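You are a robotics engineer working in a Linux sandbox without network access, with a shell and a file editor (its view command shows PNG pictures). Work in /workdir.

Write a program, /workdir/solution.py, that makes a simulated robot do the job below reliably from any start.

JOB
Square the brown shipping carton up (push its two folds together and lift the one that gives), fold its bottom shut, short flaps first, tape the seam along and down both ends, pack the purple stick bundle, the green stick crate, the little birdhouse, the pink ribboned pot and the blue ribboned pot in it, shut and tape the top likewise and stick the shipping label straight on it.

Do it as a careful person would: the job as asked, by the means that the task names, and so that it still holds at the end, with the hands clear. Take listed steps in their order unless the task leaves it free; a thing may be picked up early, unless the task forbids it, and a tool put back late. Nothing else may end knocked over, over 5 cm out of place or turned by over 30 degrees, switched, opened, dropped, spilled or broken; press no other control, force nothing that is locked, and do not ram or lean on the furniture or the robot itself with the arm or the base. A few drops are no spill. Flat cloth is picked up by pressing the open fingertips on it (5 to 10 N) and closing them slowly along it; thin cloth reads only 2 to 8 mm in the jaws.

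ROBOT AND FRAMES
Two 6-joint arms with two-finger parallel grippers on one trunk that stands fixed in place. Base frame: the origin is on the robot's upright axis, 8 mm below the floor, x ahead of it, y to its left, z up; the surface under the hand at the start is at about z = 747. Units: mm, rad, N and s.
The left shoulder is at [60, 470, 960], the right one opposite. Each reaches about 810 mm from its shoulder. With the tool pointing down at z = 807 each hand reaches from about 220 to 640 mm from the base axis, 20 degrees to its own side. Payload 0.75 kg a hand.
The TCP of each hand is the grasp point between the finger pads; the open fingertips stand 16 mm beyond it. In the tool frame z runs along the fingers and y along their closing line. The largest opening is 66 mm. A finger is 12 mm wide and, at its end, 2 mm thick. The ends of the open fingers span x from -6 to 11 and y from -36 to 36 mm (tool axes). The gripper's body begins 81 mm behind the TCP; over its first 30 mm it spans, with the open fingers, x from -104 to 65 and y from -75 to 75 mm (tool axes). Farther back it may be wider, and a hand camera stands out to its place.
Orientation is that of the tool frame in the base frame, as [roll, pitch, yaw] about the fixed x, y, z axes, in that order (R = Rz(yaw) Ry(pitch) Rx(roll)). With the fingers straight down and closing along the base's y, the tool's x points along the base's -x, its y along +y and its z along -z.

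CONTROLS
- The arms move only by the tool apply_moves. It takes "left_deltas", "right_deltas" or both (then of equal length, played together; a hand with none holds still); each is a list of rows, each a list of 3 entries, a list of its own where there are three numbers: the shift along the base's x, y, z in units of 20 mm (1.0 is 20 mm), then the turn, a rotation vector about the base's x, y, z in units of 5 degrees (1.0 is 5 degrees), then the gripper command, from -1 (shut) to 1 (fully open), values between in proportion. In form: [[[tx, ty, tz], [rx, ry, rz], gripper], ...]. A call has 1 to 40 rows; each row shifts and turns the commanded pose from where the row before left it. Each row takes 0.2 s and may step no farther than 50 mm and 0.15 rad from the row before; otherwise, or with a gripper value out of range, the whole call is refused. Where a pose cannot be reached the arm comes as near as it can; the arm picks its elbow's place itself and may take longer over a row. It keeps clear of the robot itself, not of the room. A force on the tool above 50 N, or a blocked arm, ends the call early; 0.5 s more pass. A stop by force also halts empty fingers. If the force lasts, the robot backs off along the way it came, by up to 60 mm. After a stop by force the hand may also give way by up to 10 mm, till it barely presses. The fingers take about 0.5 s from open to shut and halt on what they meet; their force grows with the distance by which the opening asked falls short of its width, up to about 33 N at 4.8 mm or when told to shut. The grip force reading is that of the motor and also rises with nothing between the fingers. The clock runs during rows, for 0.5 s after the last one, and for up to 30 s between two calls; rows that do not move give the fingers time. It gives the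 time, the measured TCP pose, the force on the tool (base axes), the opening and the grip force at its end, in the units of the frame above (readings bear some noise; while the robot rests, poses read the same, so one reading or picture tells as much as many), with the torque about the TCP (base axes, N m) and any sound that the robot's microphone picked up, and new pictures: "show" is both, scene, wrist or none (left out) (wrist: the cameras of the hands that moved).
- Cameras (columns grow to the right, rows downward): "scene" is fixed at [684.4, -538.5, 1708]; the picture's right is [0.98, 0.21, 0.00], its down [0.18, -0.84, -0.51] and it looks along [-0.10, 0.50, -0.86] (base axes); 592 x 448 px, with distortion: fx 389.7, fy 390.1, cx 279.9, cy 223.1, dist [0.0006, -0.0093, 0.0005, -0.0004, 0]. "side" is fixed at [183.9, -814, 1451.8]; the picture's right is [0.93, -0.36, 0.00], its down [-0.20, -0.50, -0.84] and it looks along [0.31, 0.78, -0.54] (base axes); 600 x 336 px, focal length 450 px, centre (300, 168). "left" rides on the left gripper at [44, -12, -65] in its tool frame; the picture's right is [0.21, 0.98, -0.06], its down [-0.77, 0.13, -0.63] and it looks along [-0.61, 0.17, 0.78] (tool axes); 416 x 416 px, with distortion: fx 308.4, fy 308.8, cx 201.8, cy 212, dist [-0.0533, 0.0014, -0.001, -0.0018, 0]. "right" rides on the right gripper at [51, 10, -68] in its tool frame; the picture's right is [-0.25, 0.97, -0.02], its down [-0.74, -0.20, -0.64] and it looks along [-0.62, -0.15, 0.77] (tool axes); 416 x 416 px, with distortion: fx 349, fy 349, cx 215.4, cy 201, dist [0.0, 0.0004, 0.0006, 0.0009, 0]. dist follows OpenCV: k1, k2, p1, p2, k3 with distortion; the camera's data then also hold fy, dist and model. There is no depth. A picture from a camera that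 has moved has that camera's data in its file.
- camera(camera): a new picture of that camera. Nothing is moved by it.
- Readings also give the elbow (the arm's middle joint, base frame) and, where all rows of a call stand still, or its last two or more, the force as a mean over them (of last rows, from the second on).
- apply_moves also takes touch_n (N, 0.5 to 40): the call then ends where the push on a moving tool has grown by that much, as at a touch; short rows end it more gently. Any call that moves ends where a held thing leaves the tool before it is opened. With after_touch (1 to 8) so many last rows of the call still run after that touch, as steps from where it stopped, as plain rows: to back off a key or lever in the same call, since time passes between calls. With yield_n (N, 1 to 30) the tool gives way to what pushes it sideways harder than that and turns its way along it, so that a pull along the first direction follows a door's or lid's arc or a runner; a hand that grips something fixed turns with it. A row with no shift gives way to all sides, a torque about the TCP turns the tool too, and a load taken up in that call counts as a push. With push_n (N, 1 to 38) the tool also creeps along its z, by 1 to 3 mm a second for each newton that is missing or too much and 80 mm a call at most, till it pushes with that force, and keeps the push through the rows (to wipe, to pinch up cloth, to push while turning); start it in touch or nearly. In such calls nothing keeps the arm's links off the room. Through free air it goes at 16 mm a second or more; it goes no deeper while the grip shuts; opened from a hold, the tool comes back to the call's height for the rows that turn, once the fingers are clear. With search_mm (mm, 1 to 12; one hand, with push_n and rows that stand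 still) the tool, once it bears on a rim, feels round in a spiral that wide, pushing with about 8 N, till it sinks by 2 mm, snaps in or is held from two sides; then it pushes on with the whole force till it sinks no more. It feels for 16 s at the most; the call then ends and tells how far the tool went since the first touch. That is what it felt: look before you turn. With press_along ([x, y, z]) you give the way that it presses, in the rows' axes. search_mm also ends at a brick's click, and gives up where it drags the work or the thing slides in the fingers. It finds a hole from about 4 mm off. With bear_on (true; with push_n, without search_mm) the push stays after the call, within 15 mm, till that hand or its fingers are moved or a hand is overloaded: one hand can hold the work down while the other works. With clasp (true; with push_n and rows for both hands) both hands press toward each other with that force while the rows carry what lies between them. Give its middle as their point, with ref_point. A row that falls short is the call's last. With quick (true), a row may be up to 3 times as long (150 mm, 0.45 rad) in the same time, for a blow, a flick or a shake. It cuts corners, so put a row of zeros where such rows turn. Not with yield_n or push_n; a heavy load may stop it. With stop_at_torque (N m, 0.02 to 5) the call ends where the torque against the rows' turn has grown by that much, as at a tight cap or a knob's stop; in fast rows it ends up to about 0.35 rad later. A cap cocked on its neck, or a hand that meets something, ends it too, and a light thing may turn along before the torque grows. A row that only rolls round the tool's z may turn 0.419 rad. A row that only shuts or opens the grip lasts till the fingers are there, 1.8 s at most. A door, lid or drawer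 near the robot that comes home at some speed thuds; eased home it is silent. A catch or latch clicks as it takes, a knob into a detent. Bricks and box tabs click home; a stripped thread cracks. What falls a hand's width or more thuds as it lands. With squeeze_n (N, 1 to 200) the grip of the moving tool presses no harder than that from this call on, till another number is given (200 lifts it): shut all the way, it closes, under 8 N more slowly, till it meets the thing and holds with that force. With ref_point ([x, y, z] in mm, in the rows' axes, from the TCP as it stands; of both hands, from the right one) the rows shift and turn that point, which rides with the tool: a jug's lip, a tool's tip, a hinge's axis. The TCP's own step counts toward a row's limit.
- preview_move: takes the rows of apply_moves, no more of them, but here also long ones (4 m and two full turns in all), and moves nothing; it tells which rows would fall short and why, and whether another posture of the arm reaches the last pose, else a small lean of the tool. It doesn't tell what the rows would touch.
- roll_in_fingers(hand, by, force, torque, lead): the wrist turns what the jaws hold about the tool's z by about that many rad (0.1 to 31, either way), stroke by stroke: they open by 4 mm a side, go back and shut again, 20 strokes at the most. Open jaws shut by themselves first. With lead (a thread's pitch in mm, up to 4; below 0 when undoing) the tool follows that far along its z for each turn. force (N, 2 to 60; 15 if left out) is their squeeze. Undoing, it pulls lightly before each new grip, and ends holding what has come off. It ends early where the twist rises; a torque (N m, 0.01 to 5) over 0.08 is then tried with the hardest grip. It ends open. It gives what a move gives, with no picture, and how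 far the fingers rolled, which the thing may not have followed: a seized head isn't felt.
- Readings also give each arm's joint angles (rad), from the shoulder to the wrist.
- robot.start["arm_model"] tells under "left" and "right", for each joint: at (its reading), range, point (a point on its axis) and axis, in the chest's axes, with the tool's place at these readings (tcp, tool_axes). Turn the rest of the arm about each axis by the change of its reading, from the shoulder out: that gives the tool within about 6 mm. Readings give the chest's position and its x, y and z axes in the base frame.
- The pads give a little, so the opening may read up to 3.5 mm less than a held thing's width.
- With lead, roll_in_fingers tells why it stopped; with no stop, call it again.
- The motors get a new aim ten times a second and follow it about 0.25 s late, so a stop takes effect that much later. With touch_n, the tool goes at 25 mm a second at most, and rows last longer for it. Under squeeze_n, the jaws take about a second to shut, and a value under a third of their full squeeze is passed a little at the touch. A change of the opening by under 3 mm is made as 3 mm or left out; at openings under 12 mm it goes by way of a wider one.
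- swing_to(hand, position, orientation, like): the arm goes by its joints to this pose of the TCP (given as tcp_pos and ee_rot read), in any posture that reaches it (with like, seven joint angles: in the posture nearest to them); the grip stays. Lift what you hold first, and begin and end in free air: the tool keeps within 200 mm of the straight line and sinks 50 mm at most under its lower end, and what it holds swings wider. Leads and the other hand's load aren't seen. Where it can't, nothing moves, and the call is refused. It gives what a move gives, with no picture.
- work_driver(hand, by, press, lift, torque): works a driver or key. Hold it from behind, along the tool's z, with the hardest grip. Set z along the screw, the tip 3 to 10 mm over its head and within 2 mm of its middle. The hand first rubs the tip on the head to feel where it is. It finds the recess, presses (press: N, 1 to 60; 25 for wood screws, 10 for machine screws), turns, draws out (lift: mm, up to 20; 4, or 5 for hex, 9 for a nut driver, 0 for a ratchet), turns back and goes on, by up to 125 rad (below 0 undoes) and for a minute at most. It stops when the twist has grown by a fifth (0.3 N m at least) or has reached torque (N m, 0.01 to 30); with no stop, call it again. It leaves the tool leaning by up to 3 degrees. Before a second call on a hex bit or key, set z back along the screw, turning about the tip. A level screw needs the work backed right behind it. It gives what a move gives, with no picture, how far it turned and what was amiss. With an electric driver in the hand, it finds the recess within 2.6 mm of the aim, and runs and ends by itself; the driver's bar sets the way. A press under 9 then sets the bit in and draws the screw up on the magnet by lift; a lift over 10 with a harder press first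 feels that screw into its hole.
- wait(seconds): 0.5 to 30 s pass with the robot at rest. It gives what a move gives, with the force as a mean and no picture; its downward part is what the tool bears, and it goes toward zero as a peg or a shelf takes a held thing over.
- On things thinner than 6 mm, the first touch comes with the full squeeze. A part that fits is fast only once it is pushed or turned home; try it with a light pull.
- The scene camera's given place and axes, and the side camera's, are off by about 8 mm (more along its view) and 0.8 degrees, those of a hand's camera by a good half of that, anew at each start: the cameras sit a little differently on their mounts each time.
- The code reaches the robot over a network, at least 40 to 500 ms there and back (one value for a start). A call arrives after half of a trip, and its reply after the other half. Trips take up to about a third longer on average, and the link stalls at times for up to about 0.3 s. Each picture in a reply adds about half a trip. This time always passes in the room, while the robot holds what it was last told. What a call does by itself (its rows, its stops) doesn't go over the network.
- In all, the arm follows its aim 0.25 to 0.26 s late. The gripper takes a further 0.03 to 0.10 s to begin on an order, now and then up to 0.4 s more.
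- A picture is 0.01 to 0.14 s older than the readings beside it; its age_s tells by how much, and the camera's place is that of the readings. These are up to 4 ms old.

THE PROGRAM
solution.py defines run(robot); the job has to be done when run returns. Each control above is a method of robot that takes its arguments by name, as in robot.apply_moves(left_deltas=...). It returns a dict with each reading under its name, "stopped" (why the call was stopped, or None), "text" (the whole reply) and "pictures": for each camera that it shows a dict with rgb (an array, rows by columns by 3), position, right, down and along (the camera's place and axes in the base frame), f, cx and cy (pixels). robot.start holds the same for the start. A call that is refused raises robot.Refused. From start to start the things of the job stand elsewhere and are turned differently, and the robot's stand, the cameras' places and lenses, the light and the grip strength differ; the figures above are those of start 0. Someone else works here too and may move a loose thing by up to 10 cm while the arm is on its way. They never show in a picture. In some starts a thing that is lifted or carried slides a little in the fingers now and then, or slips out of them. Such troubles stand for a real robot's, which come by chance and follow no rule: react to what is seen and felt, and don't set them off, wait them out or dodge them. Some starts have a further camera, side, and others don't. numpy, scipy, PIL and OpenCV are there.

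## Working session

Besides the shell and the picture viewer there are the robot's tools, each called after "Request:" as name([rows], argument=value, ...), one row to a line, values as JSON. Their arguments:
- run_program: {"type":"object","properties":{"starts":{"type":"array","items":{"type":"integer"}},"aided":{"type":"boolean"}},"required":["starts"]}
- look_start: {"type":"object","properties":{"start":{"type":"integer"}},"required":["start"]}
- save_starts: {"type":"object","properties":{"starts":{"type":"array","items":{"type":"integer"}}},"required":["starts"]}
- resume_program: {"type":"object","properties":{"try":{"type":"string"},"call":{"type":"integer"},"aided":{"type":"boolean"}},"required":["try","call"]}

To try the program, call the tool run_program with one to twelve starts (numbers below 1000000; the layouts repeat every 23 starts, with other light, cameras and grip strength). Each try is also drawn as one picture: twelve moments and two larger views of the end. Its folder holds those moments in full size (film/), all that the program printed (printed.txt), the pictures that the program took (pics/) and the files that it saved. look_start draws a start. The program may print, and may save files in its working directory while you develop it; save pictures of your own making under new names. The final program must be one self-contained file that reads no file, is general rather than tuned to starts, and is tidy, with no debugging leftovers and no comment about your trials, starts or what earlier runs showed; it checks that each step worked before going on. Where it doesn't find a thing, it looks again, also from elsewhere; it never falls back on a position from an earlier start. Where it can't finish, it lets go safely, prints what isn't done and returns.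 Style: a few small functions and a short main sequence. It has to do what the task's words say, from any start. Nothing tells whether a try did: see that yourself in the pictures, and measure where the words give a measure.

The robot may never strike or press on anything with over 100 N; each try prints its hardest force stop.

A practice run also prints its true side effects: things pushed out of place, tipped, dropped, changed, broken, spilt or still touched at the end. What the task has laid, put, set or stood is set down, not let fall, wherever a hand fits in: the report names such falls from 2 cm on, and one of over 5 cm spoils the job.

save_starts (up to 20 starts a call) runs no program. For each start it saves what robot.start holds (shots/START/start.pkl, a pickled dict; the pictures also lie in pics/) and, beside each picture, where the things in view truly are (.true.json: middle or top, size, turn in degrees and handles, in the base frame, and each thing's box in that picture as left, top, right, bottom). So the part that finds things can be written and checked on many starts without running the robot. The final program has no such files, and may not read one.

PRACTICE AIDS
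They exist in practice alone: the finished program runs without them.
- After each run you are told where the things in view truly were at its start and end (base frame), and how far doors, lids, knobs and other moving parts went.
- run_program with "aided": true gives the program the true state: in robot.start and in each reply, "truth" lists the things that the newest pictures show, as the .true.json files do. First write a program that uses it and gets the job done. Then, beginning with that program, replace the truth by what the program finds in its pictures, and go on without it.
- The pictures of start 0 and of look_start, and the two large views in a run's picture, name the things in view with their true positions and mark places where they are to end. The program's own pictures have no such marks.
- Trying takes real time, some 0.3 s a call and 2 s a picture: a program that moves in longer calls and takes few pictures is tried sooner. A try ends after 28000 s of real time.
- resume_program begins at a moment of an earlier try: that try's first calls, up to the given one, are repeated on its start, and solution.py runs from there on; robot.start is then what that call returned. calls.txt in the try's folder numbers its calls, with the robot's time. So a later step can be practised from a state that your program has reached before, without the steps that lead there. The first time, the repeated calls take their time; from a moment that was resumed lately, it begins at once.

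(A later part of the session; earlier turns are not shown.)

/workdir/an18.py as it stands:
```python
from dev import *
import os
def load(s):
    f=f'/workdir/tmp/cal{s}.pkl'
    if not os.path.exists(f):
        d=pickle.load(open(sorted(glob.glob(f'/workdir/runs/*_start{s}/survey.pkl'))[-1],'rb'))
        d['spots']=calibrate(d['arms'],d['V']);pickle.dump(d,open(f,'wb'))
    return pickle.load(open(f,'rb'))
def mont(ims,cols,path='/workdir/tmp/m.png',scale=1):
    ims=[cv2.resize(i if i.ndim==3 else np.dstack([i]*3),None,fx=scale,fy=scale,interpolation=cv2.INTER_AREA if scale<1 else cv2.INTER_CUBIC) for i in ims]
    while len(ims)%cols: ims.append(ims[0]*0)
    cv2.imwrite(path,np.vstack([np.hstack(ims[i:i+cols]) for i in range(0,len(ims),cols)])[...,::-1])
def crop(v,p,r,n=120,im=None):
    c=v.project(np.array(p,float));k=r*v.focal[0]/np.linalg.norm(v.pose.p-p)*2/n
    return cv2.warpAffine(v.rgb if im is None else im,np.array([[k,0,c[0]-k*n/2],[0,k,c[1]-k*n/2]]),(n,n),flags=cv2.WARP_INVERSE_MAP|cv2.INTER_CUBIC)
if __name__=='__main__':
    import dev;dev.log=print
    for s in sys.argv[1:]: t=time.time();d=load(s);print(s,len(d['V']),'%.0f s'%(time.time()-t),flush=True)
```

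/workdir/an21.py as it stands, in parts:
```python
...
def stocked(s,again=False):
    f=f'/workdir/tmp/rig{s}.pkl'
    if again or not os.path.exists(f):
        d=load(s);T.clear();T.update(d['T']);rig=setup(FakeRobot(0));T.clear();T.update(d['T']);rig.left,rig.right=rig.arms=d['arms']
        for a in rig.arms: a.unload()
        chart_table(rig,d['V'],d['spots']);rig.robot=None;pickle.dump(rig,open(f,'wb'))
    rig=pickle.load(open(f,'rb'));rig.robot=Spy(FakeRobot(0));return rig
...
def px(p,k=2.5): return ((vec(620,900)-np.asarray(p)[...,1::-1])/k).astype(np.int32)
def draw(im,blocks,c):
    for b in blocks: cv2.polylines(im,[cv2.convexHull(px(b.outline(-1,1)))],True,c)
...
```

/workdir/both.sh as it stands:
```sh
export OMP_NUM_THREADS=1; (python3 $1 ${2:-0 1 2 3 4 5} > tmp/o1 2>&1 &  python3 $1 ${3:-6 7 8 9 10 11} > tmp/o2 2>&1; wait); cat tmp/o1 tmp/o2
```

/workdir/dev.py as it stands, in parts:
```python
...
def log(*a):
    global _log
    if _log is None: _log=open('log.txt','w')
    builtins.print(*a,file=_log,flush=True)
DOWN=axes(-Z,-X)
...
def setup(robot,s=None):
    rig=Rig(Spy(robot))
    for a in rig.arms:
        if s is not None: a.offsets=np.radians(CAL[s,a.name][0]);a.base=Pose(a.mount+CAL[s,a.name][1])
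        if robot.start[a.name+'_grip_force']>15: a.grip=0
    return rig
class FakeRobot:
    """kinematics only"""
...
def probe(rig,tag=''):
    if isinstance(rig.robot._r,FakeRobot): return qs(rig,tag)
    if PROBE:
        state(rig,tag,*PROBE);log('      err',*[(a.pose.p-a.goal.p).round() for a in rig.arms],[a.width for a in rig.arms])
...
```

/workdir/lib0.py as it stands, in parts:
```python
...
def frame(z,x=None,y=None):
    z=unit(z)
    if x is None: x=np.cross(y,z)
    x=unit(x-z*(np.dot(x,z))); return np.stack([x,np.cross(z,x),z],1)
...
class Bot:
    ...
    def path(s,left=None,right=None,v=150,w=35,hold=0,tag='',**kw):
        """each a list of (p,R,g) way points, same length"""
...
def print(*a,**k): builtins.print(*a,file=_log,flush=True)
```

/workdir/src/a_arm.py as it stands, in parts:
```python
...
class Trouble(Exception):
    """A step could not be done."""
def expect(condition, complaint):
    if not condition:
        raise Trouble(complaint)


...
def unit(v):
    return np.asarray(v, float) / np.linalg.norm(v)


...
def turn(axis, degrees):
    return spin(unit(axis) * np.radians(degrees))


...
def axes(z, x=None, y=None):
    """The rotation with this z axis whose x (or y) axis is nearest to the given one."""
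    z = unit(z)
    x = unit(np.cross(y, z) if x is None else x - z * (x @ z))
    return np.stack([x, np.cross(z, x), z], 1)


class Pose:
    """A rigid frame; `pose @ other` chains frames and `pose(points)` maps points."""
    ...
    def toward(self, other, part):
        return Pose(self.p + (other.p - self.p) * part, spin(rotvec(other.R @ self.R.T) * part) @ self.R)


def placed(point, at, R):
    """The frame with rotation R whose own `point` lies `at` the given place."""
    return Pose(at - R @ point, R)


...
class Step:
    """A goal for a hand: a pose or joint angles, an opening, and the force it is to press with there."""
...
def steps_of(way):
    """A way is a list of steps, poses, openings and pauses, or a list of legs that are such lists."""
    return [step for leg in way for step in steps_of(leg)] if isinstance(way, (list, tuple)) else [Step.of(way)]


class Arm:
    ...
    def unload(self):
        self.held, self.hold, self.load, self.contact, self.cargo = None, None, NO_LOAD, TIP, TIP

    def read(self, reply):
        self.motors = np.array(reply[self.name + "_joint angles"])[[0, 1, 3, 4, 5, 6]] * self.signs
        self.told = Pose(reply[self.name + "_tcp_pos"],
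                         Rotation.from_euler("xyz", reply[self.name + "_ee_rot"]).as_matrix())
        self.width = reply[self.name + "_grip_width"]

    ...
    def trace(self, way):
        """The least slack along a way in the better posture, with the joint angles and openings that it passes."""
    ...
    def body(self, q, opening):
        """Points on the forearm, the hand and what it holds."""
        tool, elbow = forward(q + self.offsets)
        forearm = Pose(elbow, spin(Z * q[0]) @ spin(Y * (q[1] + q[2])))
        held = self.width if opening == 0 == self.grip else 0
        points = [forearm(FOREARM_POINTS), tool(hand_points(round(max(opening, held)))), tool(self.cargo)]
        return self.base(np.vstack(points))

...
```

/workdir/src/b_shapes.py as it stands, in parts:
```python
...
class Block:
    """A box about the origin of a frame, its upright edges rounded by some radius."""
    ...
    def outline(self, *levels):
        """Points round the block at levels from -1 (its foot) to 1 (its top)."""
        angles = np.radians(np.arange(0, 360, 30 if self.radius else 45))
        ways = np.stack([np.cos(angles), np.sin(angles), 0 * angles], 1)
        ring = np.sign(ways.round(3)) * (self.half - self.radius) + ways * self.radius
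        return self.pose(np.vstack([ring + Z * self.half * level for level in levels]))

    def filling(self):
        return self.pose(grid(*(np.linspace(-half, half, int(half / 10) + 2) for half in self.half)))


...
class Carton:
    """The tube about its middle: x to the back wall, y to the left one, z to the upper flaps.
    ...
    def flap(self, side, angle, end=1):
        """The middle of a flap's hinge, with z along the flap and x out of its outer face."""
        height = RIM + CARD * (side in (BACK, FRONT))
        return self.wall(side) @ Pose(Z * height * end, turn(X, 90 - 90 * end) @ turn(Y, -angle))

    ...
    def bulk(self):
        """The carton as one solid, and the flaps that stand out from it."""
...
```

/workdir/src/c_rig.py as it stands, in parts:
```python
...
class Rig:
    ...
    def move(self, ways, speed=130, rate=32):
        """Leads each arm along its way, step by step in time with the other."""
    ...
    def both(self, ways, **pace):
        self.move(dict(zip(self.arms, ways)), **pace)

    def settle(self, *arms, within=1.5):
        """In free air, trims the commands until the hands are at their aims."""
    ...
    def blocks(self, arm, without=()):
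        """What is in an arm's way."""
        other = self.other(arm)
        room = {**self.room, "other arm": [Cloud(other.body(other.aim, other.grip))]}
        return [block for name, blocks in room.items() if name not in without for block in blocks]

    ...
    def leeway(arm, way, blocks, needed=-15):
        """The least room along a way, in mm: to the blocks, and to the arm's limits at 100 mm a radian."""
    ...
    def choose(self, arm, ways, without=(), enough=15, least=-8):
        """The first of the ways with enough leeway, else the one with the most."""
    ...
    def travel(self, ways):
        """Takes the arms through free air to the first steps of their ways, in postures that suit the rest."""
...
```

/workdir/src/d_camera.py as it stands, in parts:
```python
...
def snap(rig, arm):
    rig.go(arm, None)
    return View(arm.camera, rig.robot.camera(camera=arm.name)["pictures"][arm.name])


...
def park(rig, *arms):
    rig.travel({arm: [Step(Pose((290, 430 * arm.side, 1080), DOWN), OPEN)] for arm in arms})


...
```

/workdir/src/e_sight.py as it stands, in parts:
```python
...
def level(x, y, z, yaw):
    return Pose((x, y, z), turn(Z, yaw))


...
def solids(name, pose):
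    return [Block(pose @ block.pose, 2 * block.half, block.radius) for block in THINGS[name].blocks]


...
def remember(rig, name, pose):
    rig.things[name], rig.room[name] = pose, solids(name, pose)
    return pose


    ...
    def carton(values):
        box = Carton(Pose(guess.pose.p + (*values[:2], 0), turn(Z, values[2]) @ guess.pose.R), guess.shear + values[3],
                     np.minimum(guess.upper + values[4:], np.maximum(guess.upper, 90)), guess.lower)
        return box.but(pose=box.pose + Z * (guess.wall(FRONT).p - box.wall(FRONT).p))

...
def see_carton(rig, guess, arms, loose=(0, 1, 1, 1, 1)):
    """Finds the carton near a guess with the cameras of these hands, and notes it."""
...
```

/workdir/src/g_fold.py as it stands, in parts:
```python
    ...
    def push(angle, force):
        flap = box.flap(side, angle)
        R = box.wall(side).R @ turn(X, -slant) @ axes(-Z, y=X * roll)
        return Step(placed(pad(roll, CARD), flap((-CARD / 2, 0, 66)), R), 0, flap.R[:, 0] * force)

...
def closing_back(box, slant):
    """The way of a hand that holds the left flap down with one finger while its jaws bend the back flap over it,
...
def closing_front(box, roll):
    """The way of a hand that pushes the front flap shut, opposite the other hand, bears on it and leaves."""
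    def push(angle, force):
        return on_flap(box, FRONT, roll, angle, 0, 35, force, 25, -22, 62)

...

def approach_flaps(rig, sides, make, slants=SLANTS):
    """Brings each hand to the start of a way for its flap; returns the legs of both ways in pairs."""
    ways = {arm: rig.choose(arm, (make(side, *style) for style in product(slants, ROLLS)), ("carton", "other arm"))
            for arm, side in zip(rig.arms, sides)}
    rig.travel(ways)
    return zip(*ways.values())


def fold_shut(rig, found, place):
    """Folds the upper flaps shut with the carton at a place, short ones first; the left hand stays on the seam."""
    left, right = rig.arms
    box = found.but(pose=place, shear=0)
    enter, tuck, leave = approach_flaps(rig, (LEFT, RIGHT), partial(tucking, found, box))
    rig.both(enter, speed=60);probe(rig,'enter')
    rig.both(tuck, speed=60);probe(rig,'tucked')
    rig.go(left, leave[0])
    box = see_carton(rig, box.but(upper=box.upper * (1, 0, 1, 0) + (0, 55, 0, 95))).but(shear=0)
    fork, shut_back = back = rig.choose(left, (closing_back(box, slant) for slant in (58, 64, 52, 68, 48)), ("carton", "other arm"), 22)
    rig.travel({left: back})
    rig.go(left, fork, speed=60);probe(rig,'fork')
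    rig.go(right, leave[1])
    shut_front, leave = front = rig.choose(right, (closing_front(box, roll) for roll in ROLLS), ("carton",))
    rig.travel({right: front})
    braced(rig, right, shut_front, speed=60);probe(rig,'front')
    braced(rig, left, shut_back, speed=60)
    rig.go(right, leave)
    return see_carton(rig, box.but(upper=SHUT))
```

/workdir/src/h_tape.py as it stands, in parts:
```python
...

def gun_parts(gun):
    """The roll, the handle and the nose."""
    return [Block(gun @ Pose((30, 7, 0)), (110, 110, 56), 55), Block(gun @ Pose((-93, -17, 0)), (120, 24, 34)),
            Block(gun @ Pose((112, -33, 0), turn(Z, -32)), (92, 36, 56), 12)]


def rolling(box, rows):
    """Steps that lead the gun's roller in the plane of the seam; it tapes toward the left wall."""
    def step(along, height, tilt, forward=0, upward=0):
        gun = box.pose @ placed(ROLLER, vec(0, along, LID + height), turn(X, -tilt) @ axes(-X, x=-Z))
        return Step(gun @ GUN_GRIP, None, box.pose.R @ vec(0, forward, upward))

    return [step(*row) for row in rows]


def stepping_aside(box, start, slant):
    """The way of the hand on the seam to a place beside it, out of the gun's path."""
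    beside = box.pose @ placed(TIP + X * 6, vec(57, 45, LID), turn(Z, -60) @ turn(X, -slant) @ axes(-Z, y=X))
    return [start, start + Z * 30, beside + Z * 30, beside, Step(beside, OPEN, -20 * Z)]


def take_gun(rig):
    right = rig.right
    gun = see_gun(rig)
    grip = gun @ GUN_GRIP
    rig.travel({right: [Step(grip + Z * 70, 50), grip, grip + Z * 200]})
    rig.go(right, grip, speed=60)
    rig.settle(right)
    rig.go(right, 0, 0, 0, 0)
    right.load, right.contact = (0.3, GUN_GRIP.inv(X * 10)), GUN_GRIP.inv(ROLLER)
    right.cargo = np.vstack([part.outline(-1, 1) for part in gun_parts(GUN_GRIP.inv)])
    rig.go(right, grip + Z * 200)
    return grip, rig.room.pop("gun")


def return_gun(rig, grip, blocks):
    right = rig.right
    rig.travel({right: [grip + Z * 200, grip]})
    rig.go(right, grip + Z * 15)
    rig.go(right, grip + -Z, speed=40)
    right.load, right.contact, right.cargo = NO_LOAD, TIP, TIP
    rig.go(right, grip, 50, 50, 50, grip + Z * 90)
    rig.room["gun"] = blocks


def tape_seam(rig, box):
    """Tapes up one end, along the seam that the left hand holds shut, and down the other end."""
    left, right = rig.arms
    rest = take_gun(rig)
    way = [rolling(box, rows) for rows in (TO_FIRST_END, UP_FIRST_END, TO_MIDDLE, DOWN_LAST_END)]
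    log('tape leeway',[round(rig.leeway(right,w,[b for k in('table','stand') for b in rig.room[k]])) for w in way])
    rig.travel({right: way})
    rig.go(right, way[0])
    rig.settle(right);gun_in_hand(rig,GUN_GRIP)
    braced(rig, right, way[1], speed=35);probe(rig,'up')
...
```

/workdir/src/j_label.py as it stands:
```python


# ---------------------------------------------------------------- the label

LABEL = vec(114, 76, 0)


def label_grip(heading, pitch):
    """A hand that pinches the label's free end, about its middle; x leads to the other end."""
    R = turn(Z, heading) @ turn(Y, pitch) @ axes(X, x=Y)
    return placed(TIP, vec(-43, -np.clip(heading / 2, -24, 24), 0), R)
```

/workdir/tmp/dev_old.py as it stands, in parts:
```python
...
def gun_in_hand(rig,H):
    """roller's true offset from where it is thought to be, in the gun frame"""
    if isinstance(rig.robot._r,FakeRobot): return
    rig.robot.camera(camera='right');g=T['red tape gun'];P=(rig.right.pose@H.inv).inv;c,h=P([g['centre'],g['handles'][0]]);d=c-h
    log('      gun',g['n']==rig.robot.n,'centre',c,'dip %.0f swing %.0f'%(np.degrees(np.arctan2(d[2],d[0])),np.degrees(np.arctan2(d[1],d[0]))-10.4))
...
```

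View /workdir/tmp/m.png

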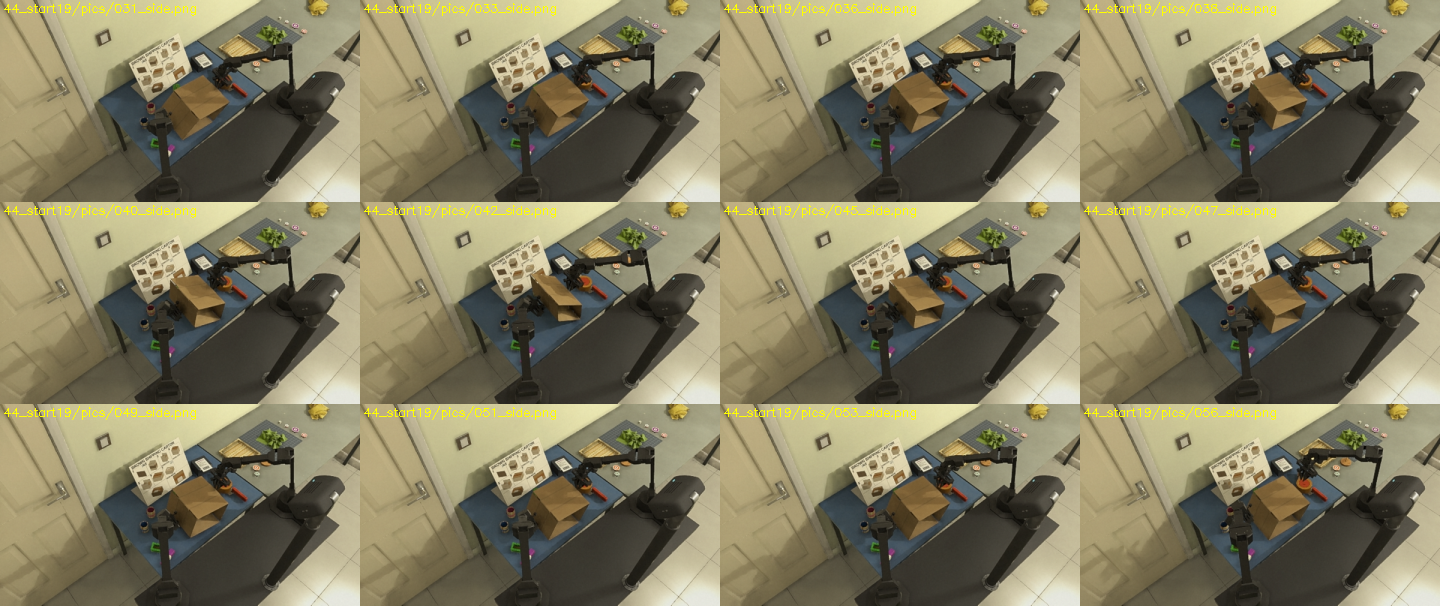

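```bash
cd /workdir && mkdir -p tmp/src_old && cp src/* tmp/src_old/ && cd src && mv j_label.py k_label.py && mv i_pack.py j_pack.py && mv h_tape.py i_tape.py && mv g_fold.py h_fold.py && mv f_square.py g_square.py && cat > f_carry.py <<'E'


# ---------------------------------------------------------------- handling loose things

SHUTTING = [None, 0, 0, 0, 0]


def pad(side, opening=OPEN):
    """The end of one finger's pad, in the tool frame."""
    return TIP + Y * side * opening / 2


def pressing(spot, opening, force, heading, slant, roll):
    """The way of a hand that bears on a spot with its fingertips and leaves; it leans toward a heading."""
    touch = placed(TIP - X * roll * min(slant / 6, 6), spot, turn(Z, heading) @ turn(Y, slant) @ axes(-Z, -X * roll))
    return [[Step(touch + Z * 35, opening), touch, Step(touch, None, -Z * force)], [touch, touch + Z * 35]]


def braced(rig, arm, way, **pace):
    """Leads one arm along a way while the other stays where it is and takes up the sideways push."""
    other = rig.other(arm)
    forces = [other.force * Z - step.force * (X + Y) for step in steps_of(way)]
    rig.move({arm: way, other: [Step(other.aim, None, force) for force in forces]}, **pace)


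def apart(a, b):
    """How far two poses differ, in mm at a hand's width from their origins."""
    return np.linalg.norm(a.p - b.p) + 50 * np.linalg.norm(a.R - b.R)


def approach(rig, name, plan):
    """Brings hands to the start of the ways planned for a thing's pose, anew if it has moved; returns the ways."""
    for _ in range(4):
        before = rig.things[name]
        ways = plan(before)
        rig.travel(ways)
        now = see(rig, name, [snap(rig, arm) for arm in ways])
        if apart(now, before) < 15:
            ways = {arm: carried_along(way, now @ before.inv) for arm, way in ways.items()}
            rig.travel(ways)
            return ways
    raise Trouble(f"the {name} does not stay in its place")


def carried_along(way, motion):
    if isinstance(way, (list, tuple)):
        return [carried_along(leg, motion) for leg in way]
    step = Step.of(way)
    return Step(step.to and motion @ step.to, step.grip, motion.R @ step.force)


def reaching(grip, opening=OPEN):
    return [Step(grip @ Pose(-Z * 55) + Z * 25, opening), Step(grip)]


def pick_up(rig, arm, name, holds, opening=OPEN):
    """Grips a thing with the first of these poses in its own frame that the hand has room for."""
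    def plan(pose):
        return {arm: rig.choose(arm, (reaching(pose @ hold, opening) for hold in holds), [name])}

    grip = approach(rig, name, plan)[arm][-1].to
    rig.go(arm, grip, speed=60)
    rig.settle(arm)
    rig.go(arm, SHUTTING);log(rig.robot.n,'grip',name,arm.name,arm.width)
    least, most = THINGS[name].widths
    expect(least <= arm.width <= most, f"the fingers did not shut on the {name} as they should")
    arm.held, arm.hold = name, rig.things[name].inv @ grip
    arm.cargo = np.vstack([block.outline(-1, 1) for block in solids(name, arm.hold.inv)])
    del rig.room[name]


def release(rig, arm, opening):
    """Opens a hand on what it has set down."""
    name, pose = arm.held, arm.goal @ arm.hold.inv
    arm.unload()
    rig.go(arm, Step(arm.aim, opening), None, None)
    remember(rig, name, pose + Z * (rig.things[name].p - pose.p))


def set_down(rig, arm, pose):
    """Carries what a hand holds to a pose on the table and leaves it there."""
    grip = pose @ arm.hold
    rig.travel({arm: [grip + Z * 70, grip]})
    rig.go(arm, grip + Z * 15)
    rig.go(arm, Step(grip + -Z, None, -2 * Z), speed=40)
    release(rig, arm, min(arm.width + 25, OPEN))
    rig.go(arm, reaching(grip)[0].to, speed=80)
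E
cat > g_square.py <<'E'


# ---------------------------------------------------------------- squaring and turning the carton

NAIL = vec(8, 0, 16)
# By how many degrees the carton is opened and tipped and the left hand leans, and the hands' push.
BREAKING = [(5, 0, 17, 12), (8, 0, 17, 18), (15, 0, 17, 16), (27, 0, 17, 12)]
SQUARING = [(40, 0, 17, 10), (60, 1, 18, 8), (75, 6, 24, 7), (90, 14, 30, 7), (107, 25, 36, 7), (128, 37, 44, 8),
            (107, 23, 38, 5), (92, 12, 33, 3), (80, 6, 28, 1), (68, 3, 22, 0)]


def squeezing(flat, rows, gap=0, lifts=(0, 0)):
    """The ways of both hands, each with the edges of its fingertips on one of the carton's two folds."""
    def steps(opened, tipped, lean, force):
        foot = vec(0, -120 - 115 * (1 - np.cos(np.radians(min(opened, 75)))), CARD)
        folds = foot + turn(X, tipped) @ Y * 240, foot - turn(X, tipped - opened) @ Y * 170
        return [Step(flat @ placed(NAIL, fold + vec(0, side * gap, lift), turn(X, -side * tilt) @ turn(Z, 90 * side) @ DOWN),
                     16, flat.R @ unit(folds[1] - folds[0]) * force * side)
                for side, fold, tilt, lift in zip((1, -1), folds, (lean, 8), lifts)]

    return list(zip(*(steps(*row) for row in rows)))


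def beside_folds(flat, force, gap, lifts):
    return squeezing(flat, [(2, 0, 17, force)], gap, lifts)


def squaring(flat):
    return list(zip(beside_folds(flat, 0, 9, (100, 100)), beside_folds(flat, 0, 9, (0, 0)), squeezing(flat, SQUARING)))


def break_open(rig, flat, height):
    """Pushes the folds together and lifts the right one; tells whether the carton gave.

    It gives only if the fingertips bear on the creases themselves, so their heights are taken from the table."""
    def nails():
        return np.array([flat.inv(arm.pose(NAIL)) for arm in rig.arms])

    rig.both(beside_folds(flat, 0, 9, (12, 6)), speed=90)
    rig.settle(*rig.arms)
    rig.both([Step(step.to, None, -3 * Z) for step, in beside_folds(flat, 0, 9, (-4, -12))], speed=25)
    wanted = nails()[:, 2] + (0.3, height)
    lifts = wanted - (CARD, CARD + 6)
    for _ in range(4):
        rig.both(beside_folds(flat, 0, 9, lifts), speed=25)
        rig.both(beside_folds(flat, 3, 0, lifts), speed=25)
        miss = nails()[:, 2] - wanted
        if np.abs(miss).max() < 0.9:
            break
        lifts -= miss
    rig.both(beside_folds(flat, 8, 0, lifts))
    span = np.linalg.norm(np.diff(nails(), axis=0));log(rig.robot.n,'wanted',wanted,'miss',miss,'span %.0f'%span)
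    if span > 398:
        for row in BREAKING:
            rig.both(squeezing(flat, [row], 0, lifts), speed=30)
        log('  span %.0f'%np.linalg.norm(np.diff(nails(), axis=0)))
        if 6 < span - np.linalg.norm(np.diff(nails(), axis=0)) < 24:
            return True
    rig.both(beside_folds(flat, 4, 0, lifts), speed=50)
    for lift in (5, 100):
        rig.both(beside_folds(flat, 0, 12, (lift, lift)))
    return False


def opened(flat):
    """The tube that a flat carton springs back to once it has been squared."""
    return Carton(flat @ Pose((0, -112, 81), turn(Y, -90)), 24)


def square_up(rig):
    for height in (7, 9, 5.5, 8, 10.5, 7):
        approach(rig, "flat carton", lambda pose: dict(zip(rig.arms, squaring(pose))))
        flat = rig.things["flat carton"]
        if break_open(rig, flat, height):
            break
    else:
        raise Trouble("neither fold of the carton gives")
    rig.both(squeezing(flat, SQUARING), speed=60, rate=25)
    for gap, lifts in ((12, (10, 10)), (30, (110, 60))):
        rig.both(squeezing(flat, SQUARING[-1:], gap, lifts))
    del rig.room["flat carton"], rig.things["flat carton"]
    see_carton(rig, opened(flat), rig.arms, (1, 0, 0, 0, 0))


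def carried(box, end):
    """Poses of the carton from one rest to another, clear of the table in between."""
    def lowest(pose):
        return box.but(pose=pose).bulk()[0].outline(-1, 1)[:, 2].min()

    poses = [box.pose.toward(end, part) for part in np.linspace(0, 1, 7)]
    return [pose + Z * (lowest(end) + 22 - lowest(pose)) for pose in poses] + [end + -Z * 2]


def upending(box, place, slant, along, roll):
    """The way of a hand that takes the lying carton by its uppermost flap, stands it at a place and leaves."""
    grip = box.pose.inv @ box.flap(BACK, -8) @ placed(TIP, vec(0, along, 52), turn(X, slant) @ axes(-Z, y=X * roll))
    before, after = (pose @ grip @ Pose(-Z * 60) for pose in (box.pose, place))
    return [[Step(before, 50), box.pose @ grip, SHUTTING], [pose @ grip for pose in carried(box, place)],
            [None, 50, 50, 50, after]]


def upendings(box, place):
    return (upending(box, place, *style) for style in product((-15, -30, 0, -45), (60, 30), (1, -1)))


def stand_up(rig):
    """Stands the tube on its top flaps."""
    box, place = rig.carton, rig.place + Z * FLAP_END
    park(rig, rig.right)
    way = rig.choose(rig.left, upendings(box, place), ["carton"], 10)
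    rig.travel({rig.left: way})
    rig.go(rig.left, way, speed=70, rate=25)
    see_carton(rig, Carton(place, 12), rig.arms, (1, 1, 1, 1, 1))


def toppling(box, place, pitch, roll):
    """The way of a hand that takes the upturned carton by the end of a flap it stands on, lays it down and leaves."""
    grip = placed(TIP, vec(-HALF_WIDTH, -91, 24 - FLAP_END), turn(X, -pitch) @ axes(Y, y=X * roll))
    return [[Step(box.pose @ (grip + vec(0, -55, 110)), 30), box.pose @ (grip + -Y * 50)],
            [Step(box.pose @ grip, None, box.pose.R @ Y * 3), SHUTTING, box.pose @ grip],
            [pose @ grip for pose in carried(box, place)],
            [Step(place @ (grip + -X * 6), 16), None, None, place @ (grip + vec(-6, -65, 15))]]


def lying_down(place):
    """The carton on its side, open toward the robot, and its pose there as seen from its other end."""
    pose = Pose(place.p + (20, 15, HALF_WIDTH + CARD / 2), turn(Y, -90))
    return Carton(pose, lower=SHUT), pose @ Pose(R=turn(Y, 180))


def turn_over(rig):
    """Stands the carton on its taped bottom: the right hand lays it down and the left one takes it from there."""
    left, right = rig.arms
    box, (lying, toppled), place = rig.carton, lying_down(rig.place), rig.place + Z * LID
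    bear, lift = rig.choose(left, (pressing(box.pose((-60, 30, LID)), 30, 22, box.pose.yaw + 90, *style)
                                   for style in product((30, 15), (1, -1))), ["carton", "other arm"])
    near, take, lay, leave = rig.choose(right, (toppling(box, toppled, *style) for style in product((35, 45, 28), (1, -1))),
                                        ["carton", "table", "other arm"], 10)
    rig.travel({right: [near, take, lay, leave], left: [bear, lift]})
    rig.go(left, bear, speed=60)
    rig.go(right, near)
    rig.settle(right)
    braced(rig, right, take, speed=35);log(rig.robot.n,'topple',right.width)
    rig.go(left, lift)
    expect(right.width > 1, "the fingers missed the flap that the carton stands on")
    park(rig, left)
    rig.go(right, lay, speed=70, rate=25)
    rig.room["carton"] = lying.bulk()
    way = rig.choose(left, upendings(lying, place), ["carton"], 10)
    rig.travel({left: way})
    rig.go(left, way[0], speed=60);log(rig.robot.n,'handed',left.width,right.width);probe(rig,'handed')
    rig.go(right, leave, speed=50)
    park(rig, right)
    rig.go(left, way[1:], speed=70, rate=25)
    see_carton(rig, lying.but(pose=place), rig.arms)
E
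cd .. && cat > an23.py <<'E'
from dev import *
rig=setup(FakeRobot(19));L,R=rig.arms
zt=float(sys.argv[1])
B=[Block(Pose((0,0,735)),(360,1400,200))]
def best(a,ways,B=B): 
    m=-99
    for w in ways:
        m=max(m,rig.leeway(a,w,B,-5))
        if m>12: break
    return m
P=level(380,-28,zt,33)
def tests(F):
    for a,w in zip(rig.arms,squaring(F)): yield a.name[0],best(a,[w])
    yield 'u',best(L,upendings(opened(F),P+Z*FLAP_END))
for yaw in (-26,-13,0,13):
    print('yaw',yaw,'y=-120..200')
    for x in (370,400,430,460,490):
        o=f'{x} '
        for y in range(-120,201,40):
            m=(99,'')
            for n,v in tests(level(x,y,zt,yaw)):
                m=min(m,(v,n))
                if v<-5: break
            o+=f'{max(m[0],-9):3.0f}{m[1]}'
        print(o)
E
sh both.sh an23.py 732 748 > tmp/o3; paste tmp/o1 tmp/o2
```

```text
yaw -26 y=-120..200	yaw -26 y=-120..200
370  -9l -1r -1r -1r -1r -2r -9r -9r -9r	370  -4l  8r  8r  8r  4r -3r -9r -9r -9r
400  -9l  3l  3r  3r  3r  3r -1r -9r -9r	400  -9l  6l 15r 15r 11r  4r -2r -9r -9r
430  -9l -9l  7l 12u  9u 10r  4r -1r -9r	430  -9l -9l 10l 16u 16u 10r  4r -1r -9r
460  -9l -9l -9l  8l 14u 14u 10r  4r -0r	460  -9l -9l -9l 11l 16u 16r  9r  4r -0r
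490  -9l -9l -9l -9l  7l 16l 14r  9r  4r	490  -9l -9l -9l -9l 10l 15u 14r  9r  4r
yaw -13 y=-120..200	yaw -13 y=-120..200
370   2u  2u  2u  2u  2u  2u  2u  2u  2u	370  14l 16u 16u 16u 16u 16u 16u 16u 16u
400  -0l  5u  5u  5u  5u  5u  5u  5u  5u	400   2l 12u 16u 16u 16u 16u 16u 16u 16u
430  -9l  7l 13u 10u  9u  9u  9u  9u  9u	430  -9l 10l 15u 16u 16u 16u 16u 16u 16u
460  -9l -9l 10l 15u 15u 15u 15u 15u 12u	460  -9l -9l 13l 16u 16u 16u 16u 16u 16u
490  -9l -9l -9l 11l 21l 21u 21u 21u  2r	490  -9l -9l -3l 14u 16u 16u 16u 16u -9r
yaw 0 y=-120..200	yaw 0 y=-120..200
370   2u  2u  2u  2u  2u  2u  2u  2u  2u	370  16u 16u 12u 17u 17u 16u 16u 16u 16u
400   4u  4u  4u  4u  4u  4u  4u  4u  4u	400  15l 20u 20u 15u 16u 16u 16u 16u 16u
430   1l  9u  9u  9u  9u  9u  9u  9u  9u	430   4l 21l 25u 25u 16u 16u 16u 16u  9r
460  -9l  8l 13u 13u 13u 13u 13u 13u -9r	460  -9l 11l 24l 28u 14u 16u 16u 16u -9r
490  -9l -9l 11l 15u 21u 26u 26u -9r -9r	490  -9l -9l 14l 25l 28u 16u 16u -9r -9r
yaw 13 y=-120..200	yaw 13 y=-120..200
370  -3u  1u  2u  4u  4u  4u  4u  4u  4u	370   1u 16u 17u 18u 16u 17u 17u 17u  7r
400  -5u  5u  6u  7u  7u  7u  7u  7u -9r	400  -2u 18u 16u 21u 21u 17u 17u 17u -9r
430  -9u  9u 11u 11u 11u 11u 11u -9r -9r	430  -9u 16u 14u 25u 25u 15u 17u -9r -9r
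460  -9u 10u 23u 19u 12u 18u -0r -9r -9r	460  -9u 13u 27u 26u 28u 26r -9r -9r -9r
490  -9l  6u 20l 21u 27r -3r -9r -9r -9r	490  -9l  9l 23l 24u 22r -9r -9r -9r -9r
```

```bash
cd /workdir && python3 - <<'E'
import re
p='src/h_fold.py';s=open(p).read()
s=s[:s.index('def braced')]+'''def approach_flaps(rig, sides, make, slants=SLANTS):
    """Brings each hand to the start of a way for its flap; returns the legs of both ways in pairs."""
    ways = {arm: rig.choose(arm, (make(side, *style) for style in product(slants, ROLLS)), ("carton", "other arm"))
            for arm, side in zip(rig.arms, sides)}
    rig.travel(ways)
    return zip(*ways.values())


def fold_shut(rig, place):
    """Folds the upper flaps shut with the carton at a place, short ones first; the left hand stays on the seam."""
    left, right = rig.arms
    box = rig.carton.but(pose=place, shear=0)
    enter, tuck, leave = approach_flaps(rig, (LEFT, RIGHT), partial(tucking, rig.carton, box))
    rig.both(enter, speed=60);probe(rig,'enter')
    rig.both(tuck, speed=60);probe(rig,'tucked')
    rig.go(left, leave[0])
    box = see_carton(rig, box.but(upper=box.upper * (1, 0, 1, 0) + (0, 55, 0, 95)), [left], (0, 1, 0, 1, 0))
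    fork, shut_back = back = rig.choose(left, (closing_back(box, slant) for slant in (58, 64, 52, 68, 48)), ("carton", "other arm"), 22)
    rig.travel({left: back})
    rig.go(left, fork, speed=60);probe(rig,'fork')
    rig.go(right, leave[1])
    shut_front, leave = front = rig.choose(right, (closing_front(box, roll) for roll in ROLLS), ("carton",))
    rig.travel({right: front})
    braced(rig, right, shut_front, speed=60);probe(rig,'front')
    braced(rig, left, shut_back, speed=60)
    rig.go(right, leave);probe(rig,'shut')
    see_shut(rig, [right])


def see_shut(rig, arms):
    box = see_carton(rig, rig.carton.but(upper=SHUT), arms, (0, 1, 0, 1, 0))
    expect(box.upper.min() > 75, "the long flaps are not shut")
    return box
'''
open(p,'w').write(s)
p='src/i_tape.py';s=open(p).read()
s=s[:s.index('def gun_parts')]+s[s.index('def rolling'):s.index('def stepping_aside')]+'''def take_gun(rig):
    pick_up(rig, rig.right, "tape gun", [GUN_GRIP], 50)
    rig.right.load, rig.right.contact = (0.3, GUN_GRIP.inv(X * 10)), GUN_GRIP.inv(ROLLER)
    rig.go(rig.right, rig.right.goal + Z * 70, speed=80)


def step_aside(rig, box):
    """Moves the hand on the seam to a place beside it, out of the gun's path."""
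    left = rig.left
    way = rig.choose(left, (pressing(box.pose((57, 45, LID)), OPEN, 20, box.pose.yaw + 30, slant, -1) for slant in (50, 58, 42)),
                     ("carton", "other arm"))
    rig.go(left, left.goal, left.goal + Z * 35, speed=60)
    rig.travel({left: way})
    rig.go(left, way[0], speed=60)


def tape_seam(rig):
    """Tapes up one end, along the seam that the left hand holds shut, and down the other end."""
    left, right = rig.arms
    box, rest = rig.carton, rig.things["tape gun"]
    take_gun(rig)
    way = [rolling(box, rows) for rows in (TO_FIRST_END, UP_FIRST_END, TO_MIDDLE, DOWN_LAST_END)]
    log('tape leeway',[round(rig.leeway(right,w,[b for k in('table','stand') for b in rig.room[k]])) for w in way])
    rig.travel({right: way})
    rig.go(right, way[0])
    rig.settle(right);gun_in_hand(rig)
    braced(rig, right, way[1:3], speed=35);probe(rig,'mid')
    step_aside(rig, box)
    braced(rig, right, way[3], speed=35);probe(rig,'down');gun_in_hand(rig)
    rig.go(left, left.goal, left.goal + Z * 60)
    set_down(rig, right, rest)
    see_shut(rig, rig.arms)
'''
open(p,'w').write(s)
E
cat > an24.py <<'E'
from an21 import *
rig=stocked(1);L,R=rig.arms;zt=738
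rig.room={'table':[Block(Pose((500,0,zt-50)),(2000,2000,100))],'stand':rig.room['stand']}
P=level(380,-28,zt,33);hi,lo=Carton(P+Z*FLAP_END),Carton(P+Z*LID,lower=SHUT)
def sweep(a,w): return np.vstack([a.body(*r) for r in a.trace(w)[1]])
for mk,box in((spreading,lo),(gathering,lo.but(upper=(-39,)*4))):
 for sl in (20,30,40,50):
  o=[]
  for rl,rr in product(ROLLS,ROLLS):
    wl,wr=mk(box,BACK,sl,rl),mk(box,FRONT,sl,rr);B=rig.blocks(L,['other arm'])
    o.append('%d%d: %.0f %.0f gap %.0f'%(rl,rr,rig.leeway(L,wl,B),rig.leeway(R,wr,B),cKDTree(sweep(L,wl)).query(sweep(R,wr))[0].min()))
  print(mk.__name__,sl,o)
im=np.full((320,496,3),255,np.uint8)
def dots(p,c):
    for q in px(p[p[:,2]<zt+72]): cv2.circle(im,q,1,c,-1)
F=level(450,40,zt,-6);draw(im,solids('flat carton',F)+hi.bulk(),(0,0,0))
for a,w in zip(rig.arms,squaring(F)): dots(sweep(a,w),(255,0,0))
b=opened(F);ly,tp=lying_down(P)
for bx,e,c in((b,hi.pose,(0,200,0)),(hi.but(upper=SHUT),tp,(0,0,255)),(ly,lo.pose,(255,0,255))):
    p=np.vstack([bx.but(pose=q).bulk()[0].filling() for q in carried(bx,e)]);cv2.polylines(im,[cv2.convexHull(px(p[p[:,2]<zt+72]))],True,c)
dots(sweep(R,toppling(hi.but(upper=SHUT),tp,35,-1)),(0,0,255))
for w in(closing_back(lo,64),pressing(lo.pose((57,45,LID)),66,20,63,58,-1)): dots(sweep(L,w),(0,200,200))
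dots(sweep(R,closing_front(lo,1)),(0,200,200))
R.cargo=np.vstack([b.outline(-1,1) for b in solids('tape gun',GUN_GRIP.inv)]);R.grip=25
for b in(hi,lo): dots(sweep(R,[rolling(b,r) for r in(TO_FIRST_END,UP_FIRST_END,TO_MIDDLE,DOWN_LAST_END)]),(255,140,0))
mont([im],1,scale=2)
E
python3 an24.py
```

```text
spreading 20 ['11: 30 30 gap 29', '1-1: 30 30 gap 29', '-11: 4 30 gap 29', '-1-1: 4 30 gap 25']
spreading 30 ['11: 30 30 gap 30', '1-1: 30 30 gap 30', '-11: 7 30 gap 30', '-1-1: 7 30 gap 41']
spreading 40 ['11: 30 29 gap 52', '1-1: 30 29 gap 49', '-11: 14 29 gap 49', '-1-1: 14 29 gap 65']
spreading 50 ['11: 30 29 gap 79', '1-1: 30 29 gap 77', '-11: 30 29 gap 77', '-1-1: 30 29 gap 77']
gathering 20 ['11: 30 30 gap 15', '1-1: 30 30 gap 15', '-11: 2 30 gap 15', '-1-1: 2 30 gap 15']
gathering 30 ['11: 30 29 gap 17', '1-1: 30 29 gap 17', '-11: 6 29 gap 17', '-1-1: 6 29 gap 17']
gathering 40 ['11: 30 29 gap 32', '1-1: 30 29 gap 32', '-11: 14 29 gap 32', '-1-1: 14 29 gap 32']
gathering 50 ['11: 29 29 gap 42', '1-1: 29 29 gap 42', '-11: 29 29 gap 42', '-1-1: 29 29 gap 42']
```

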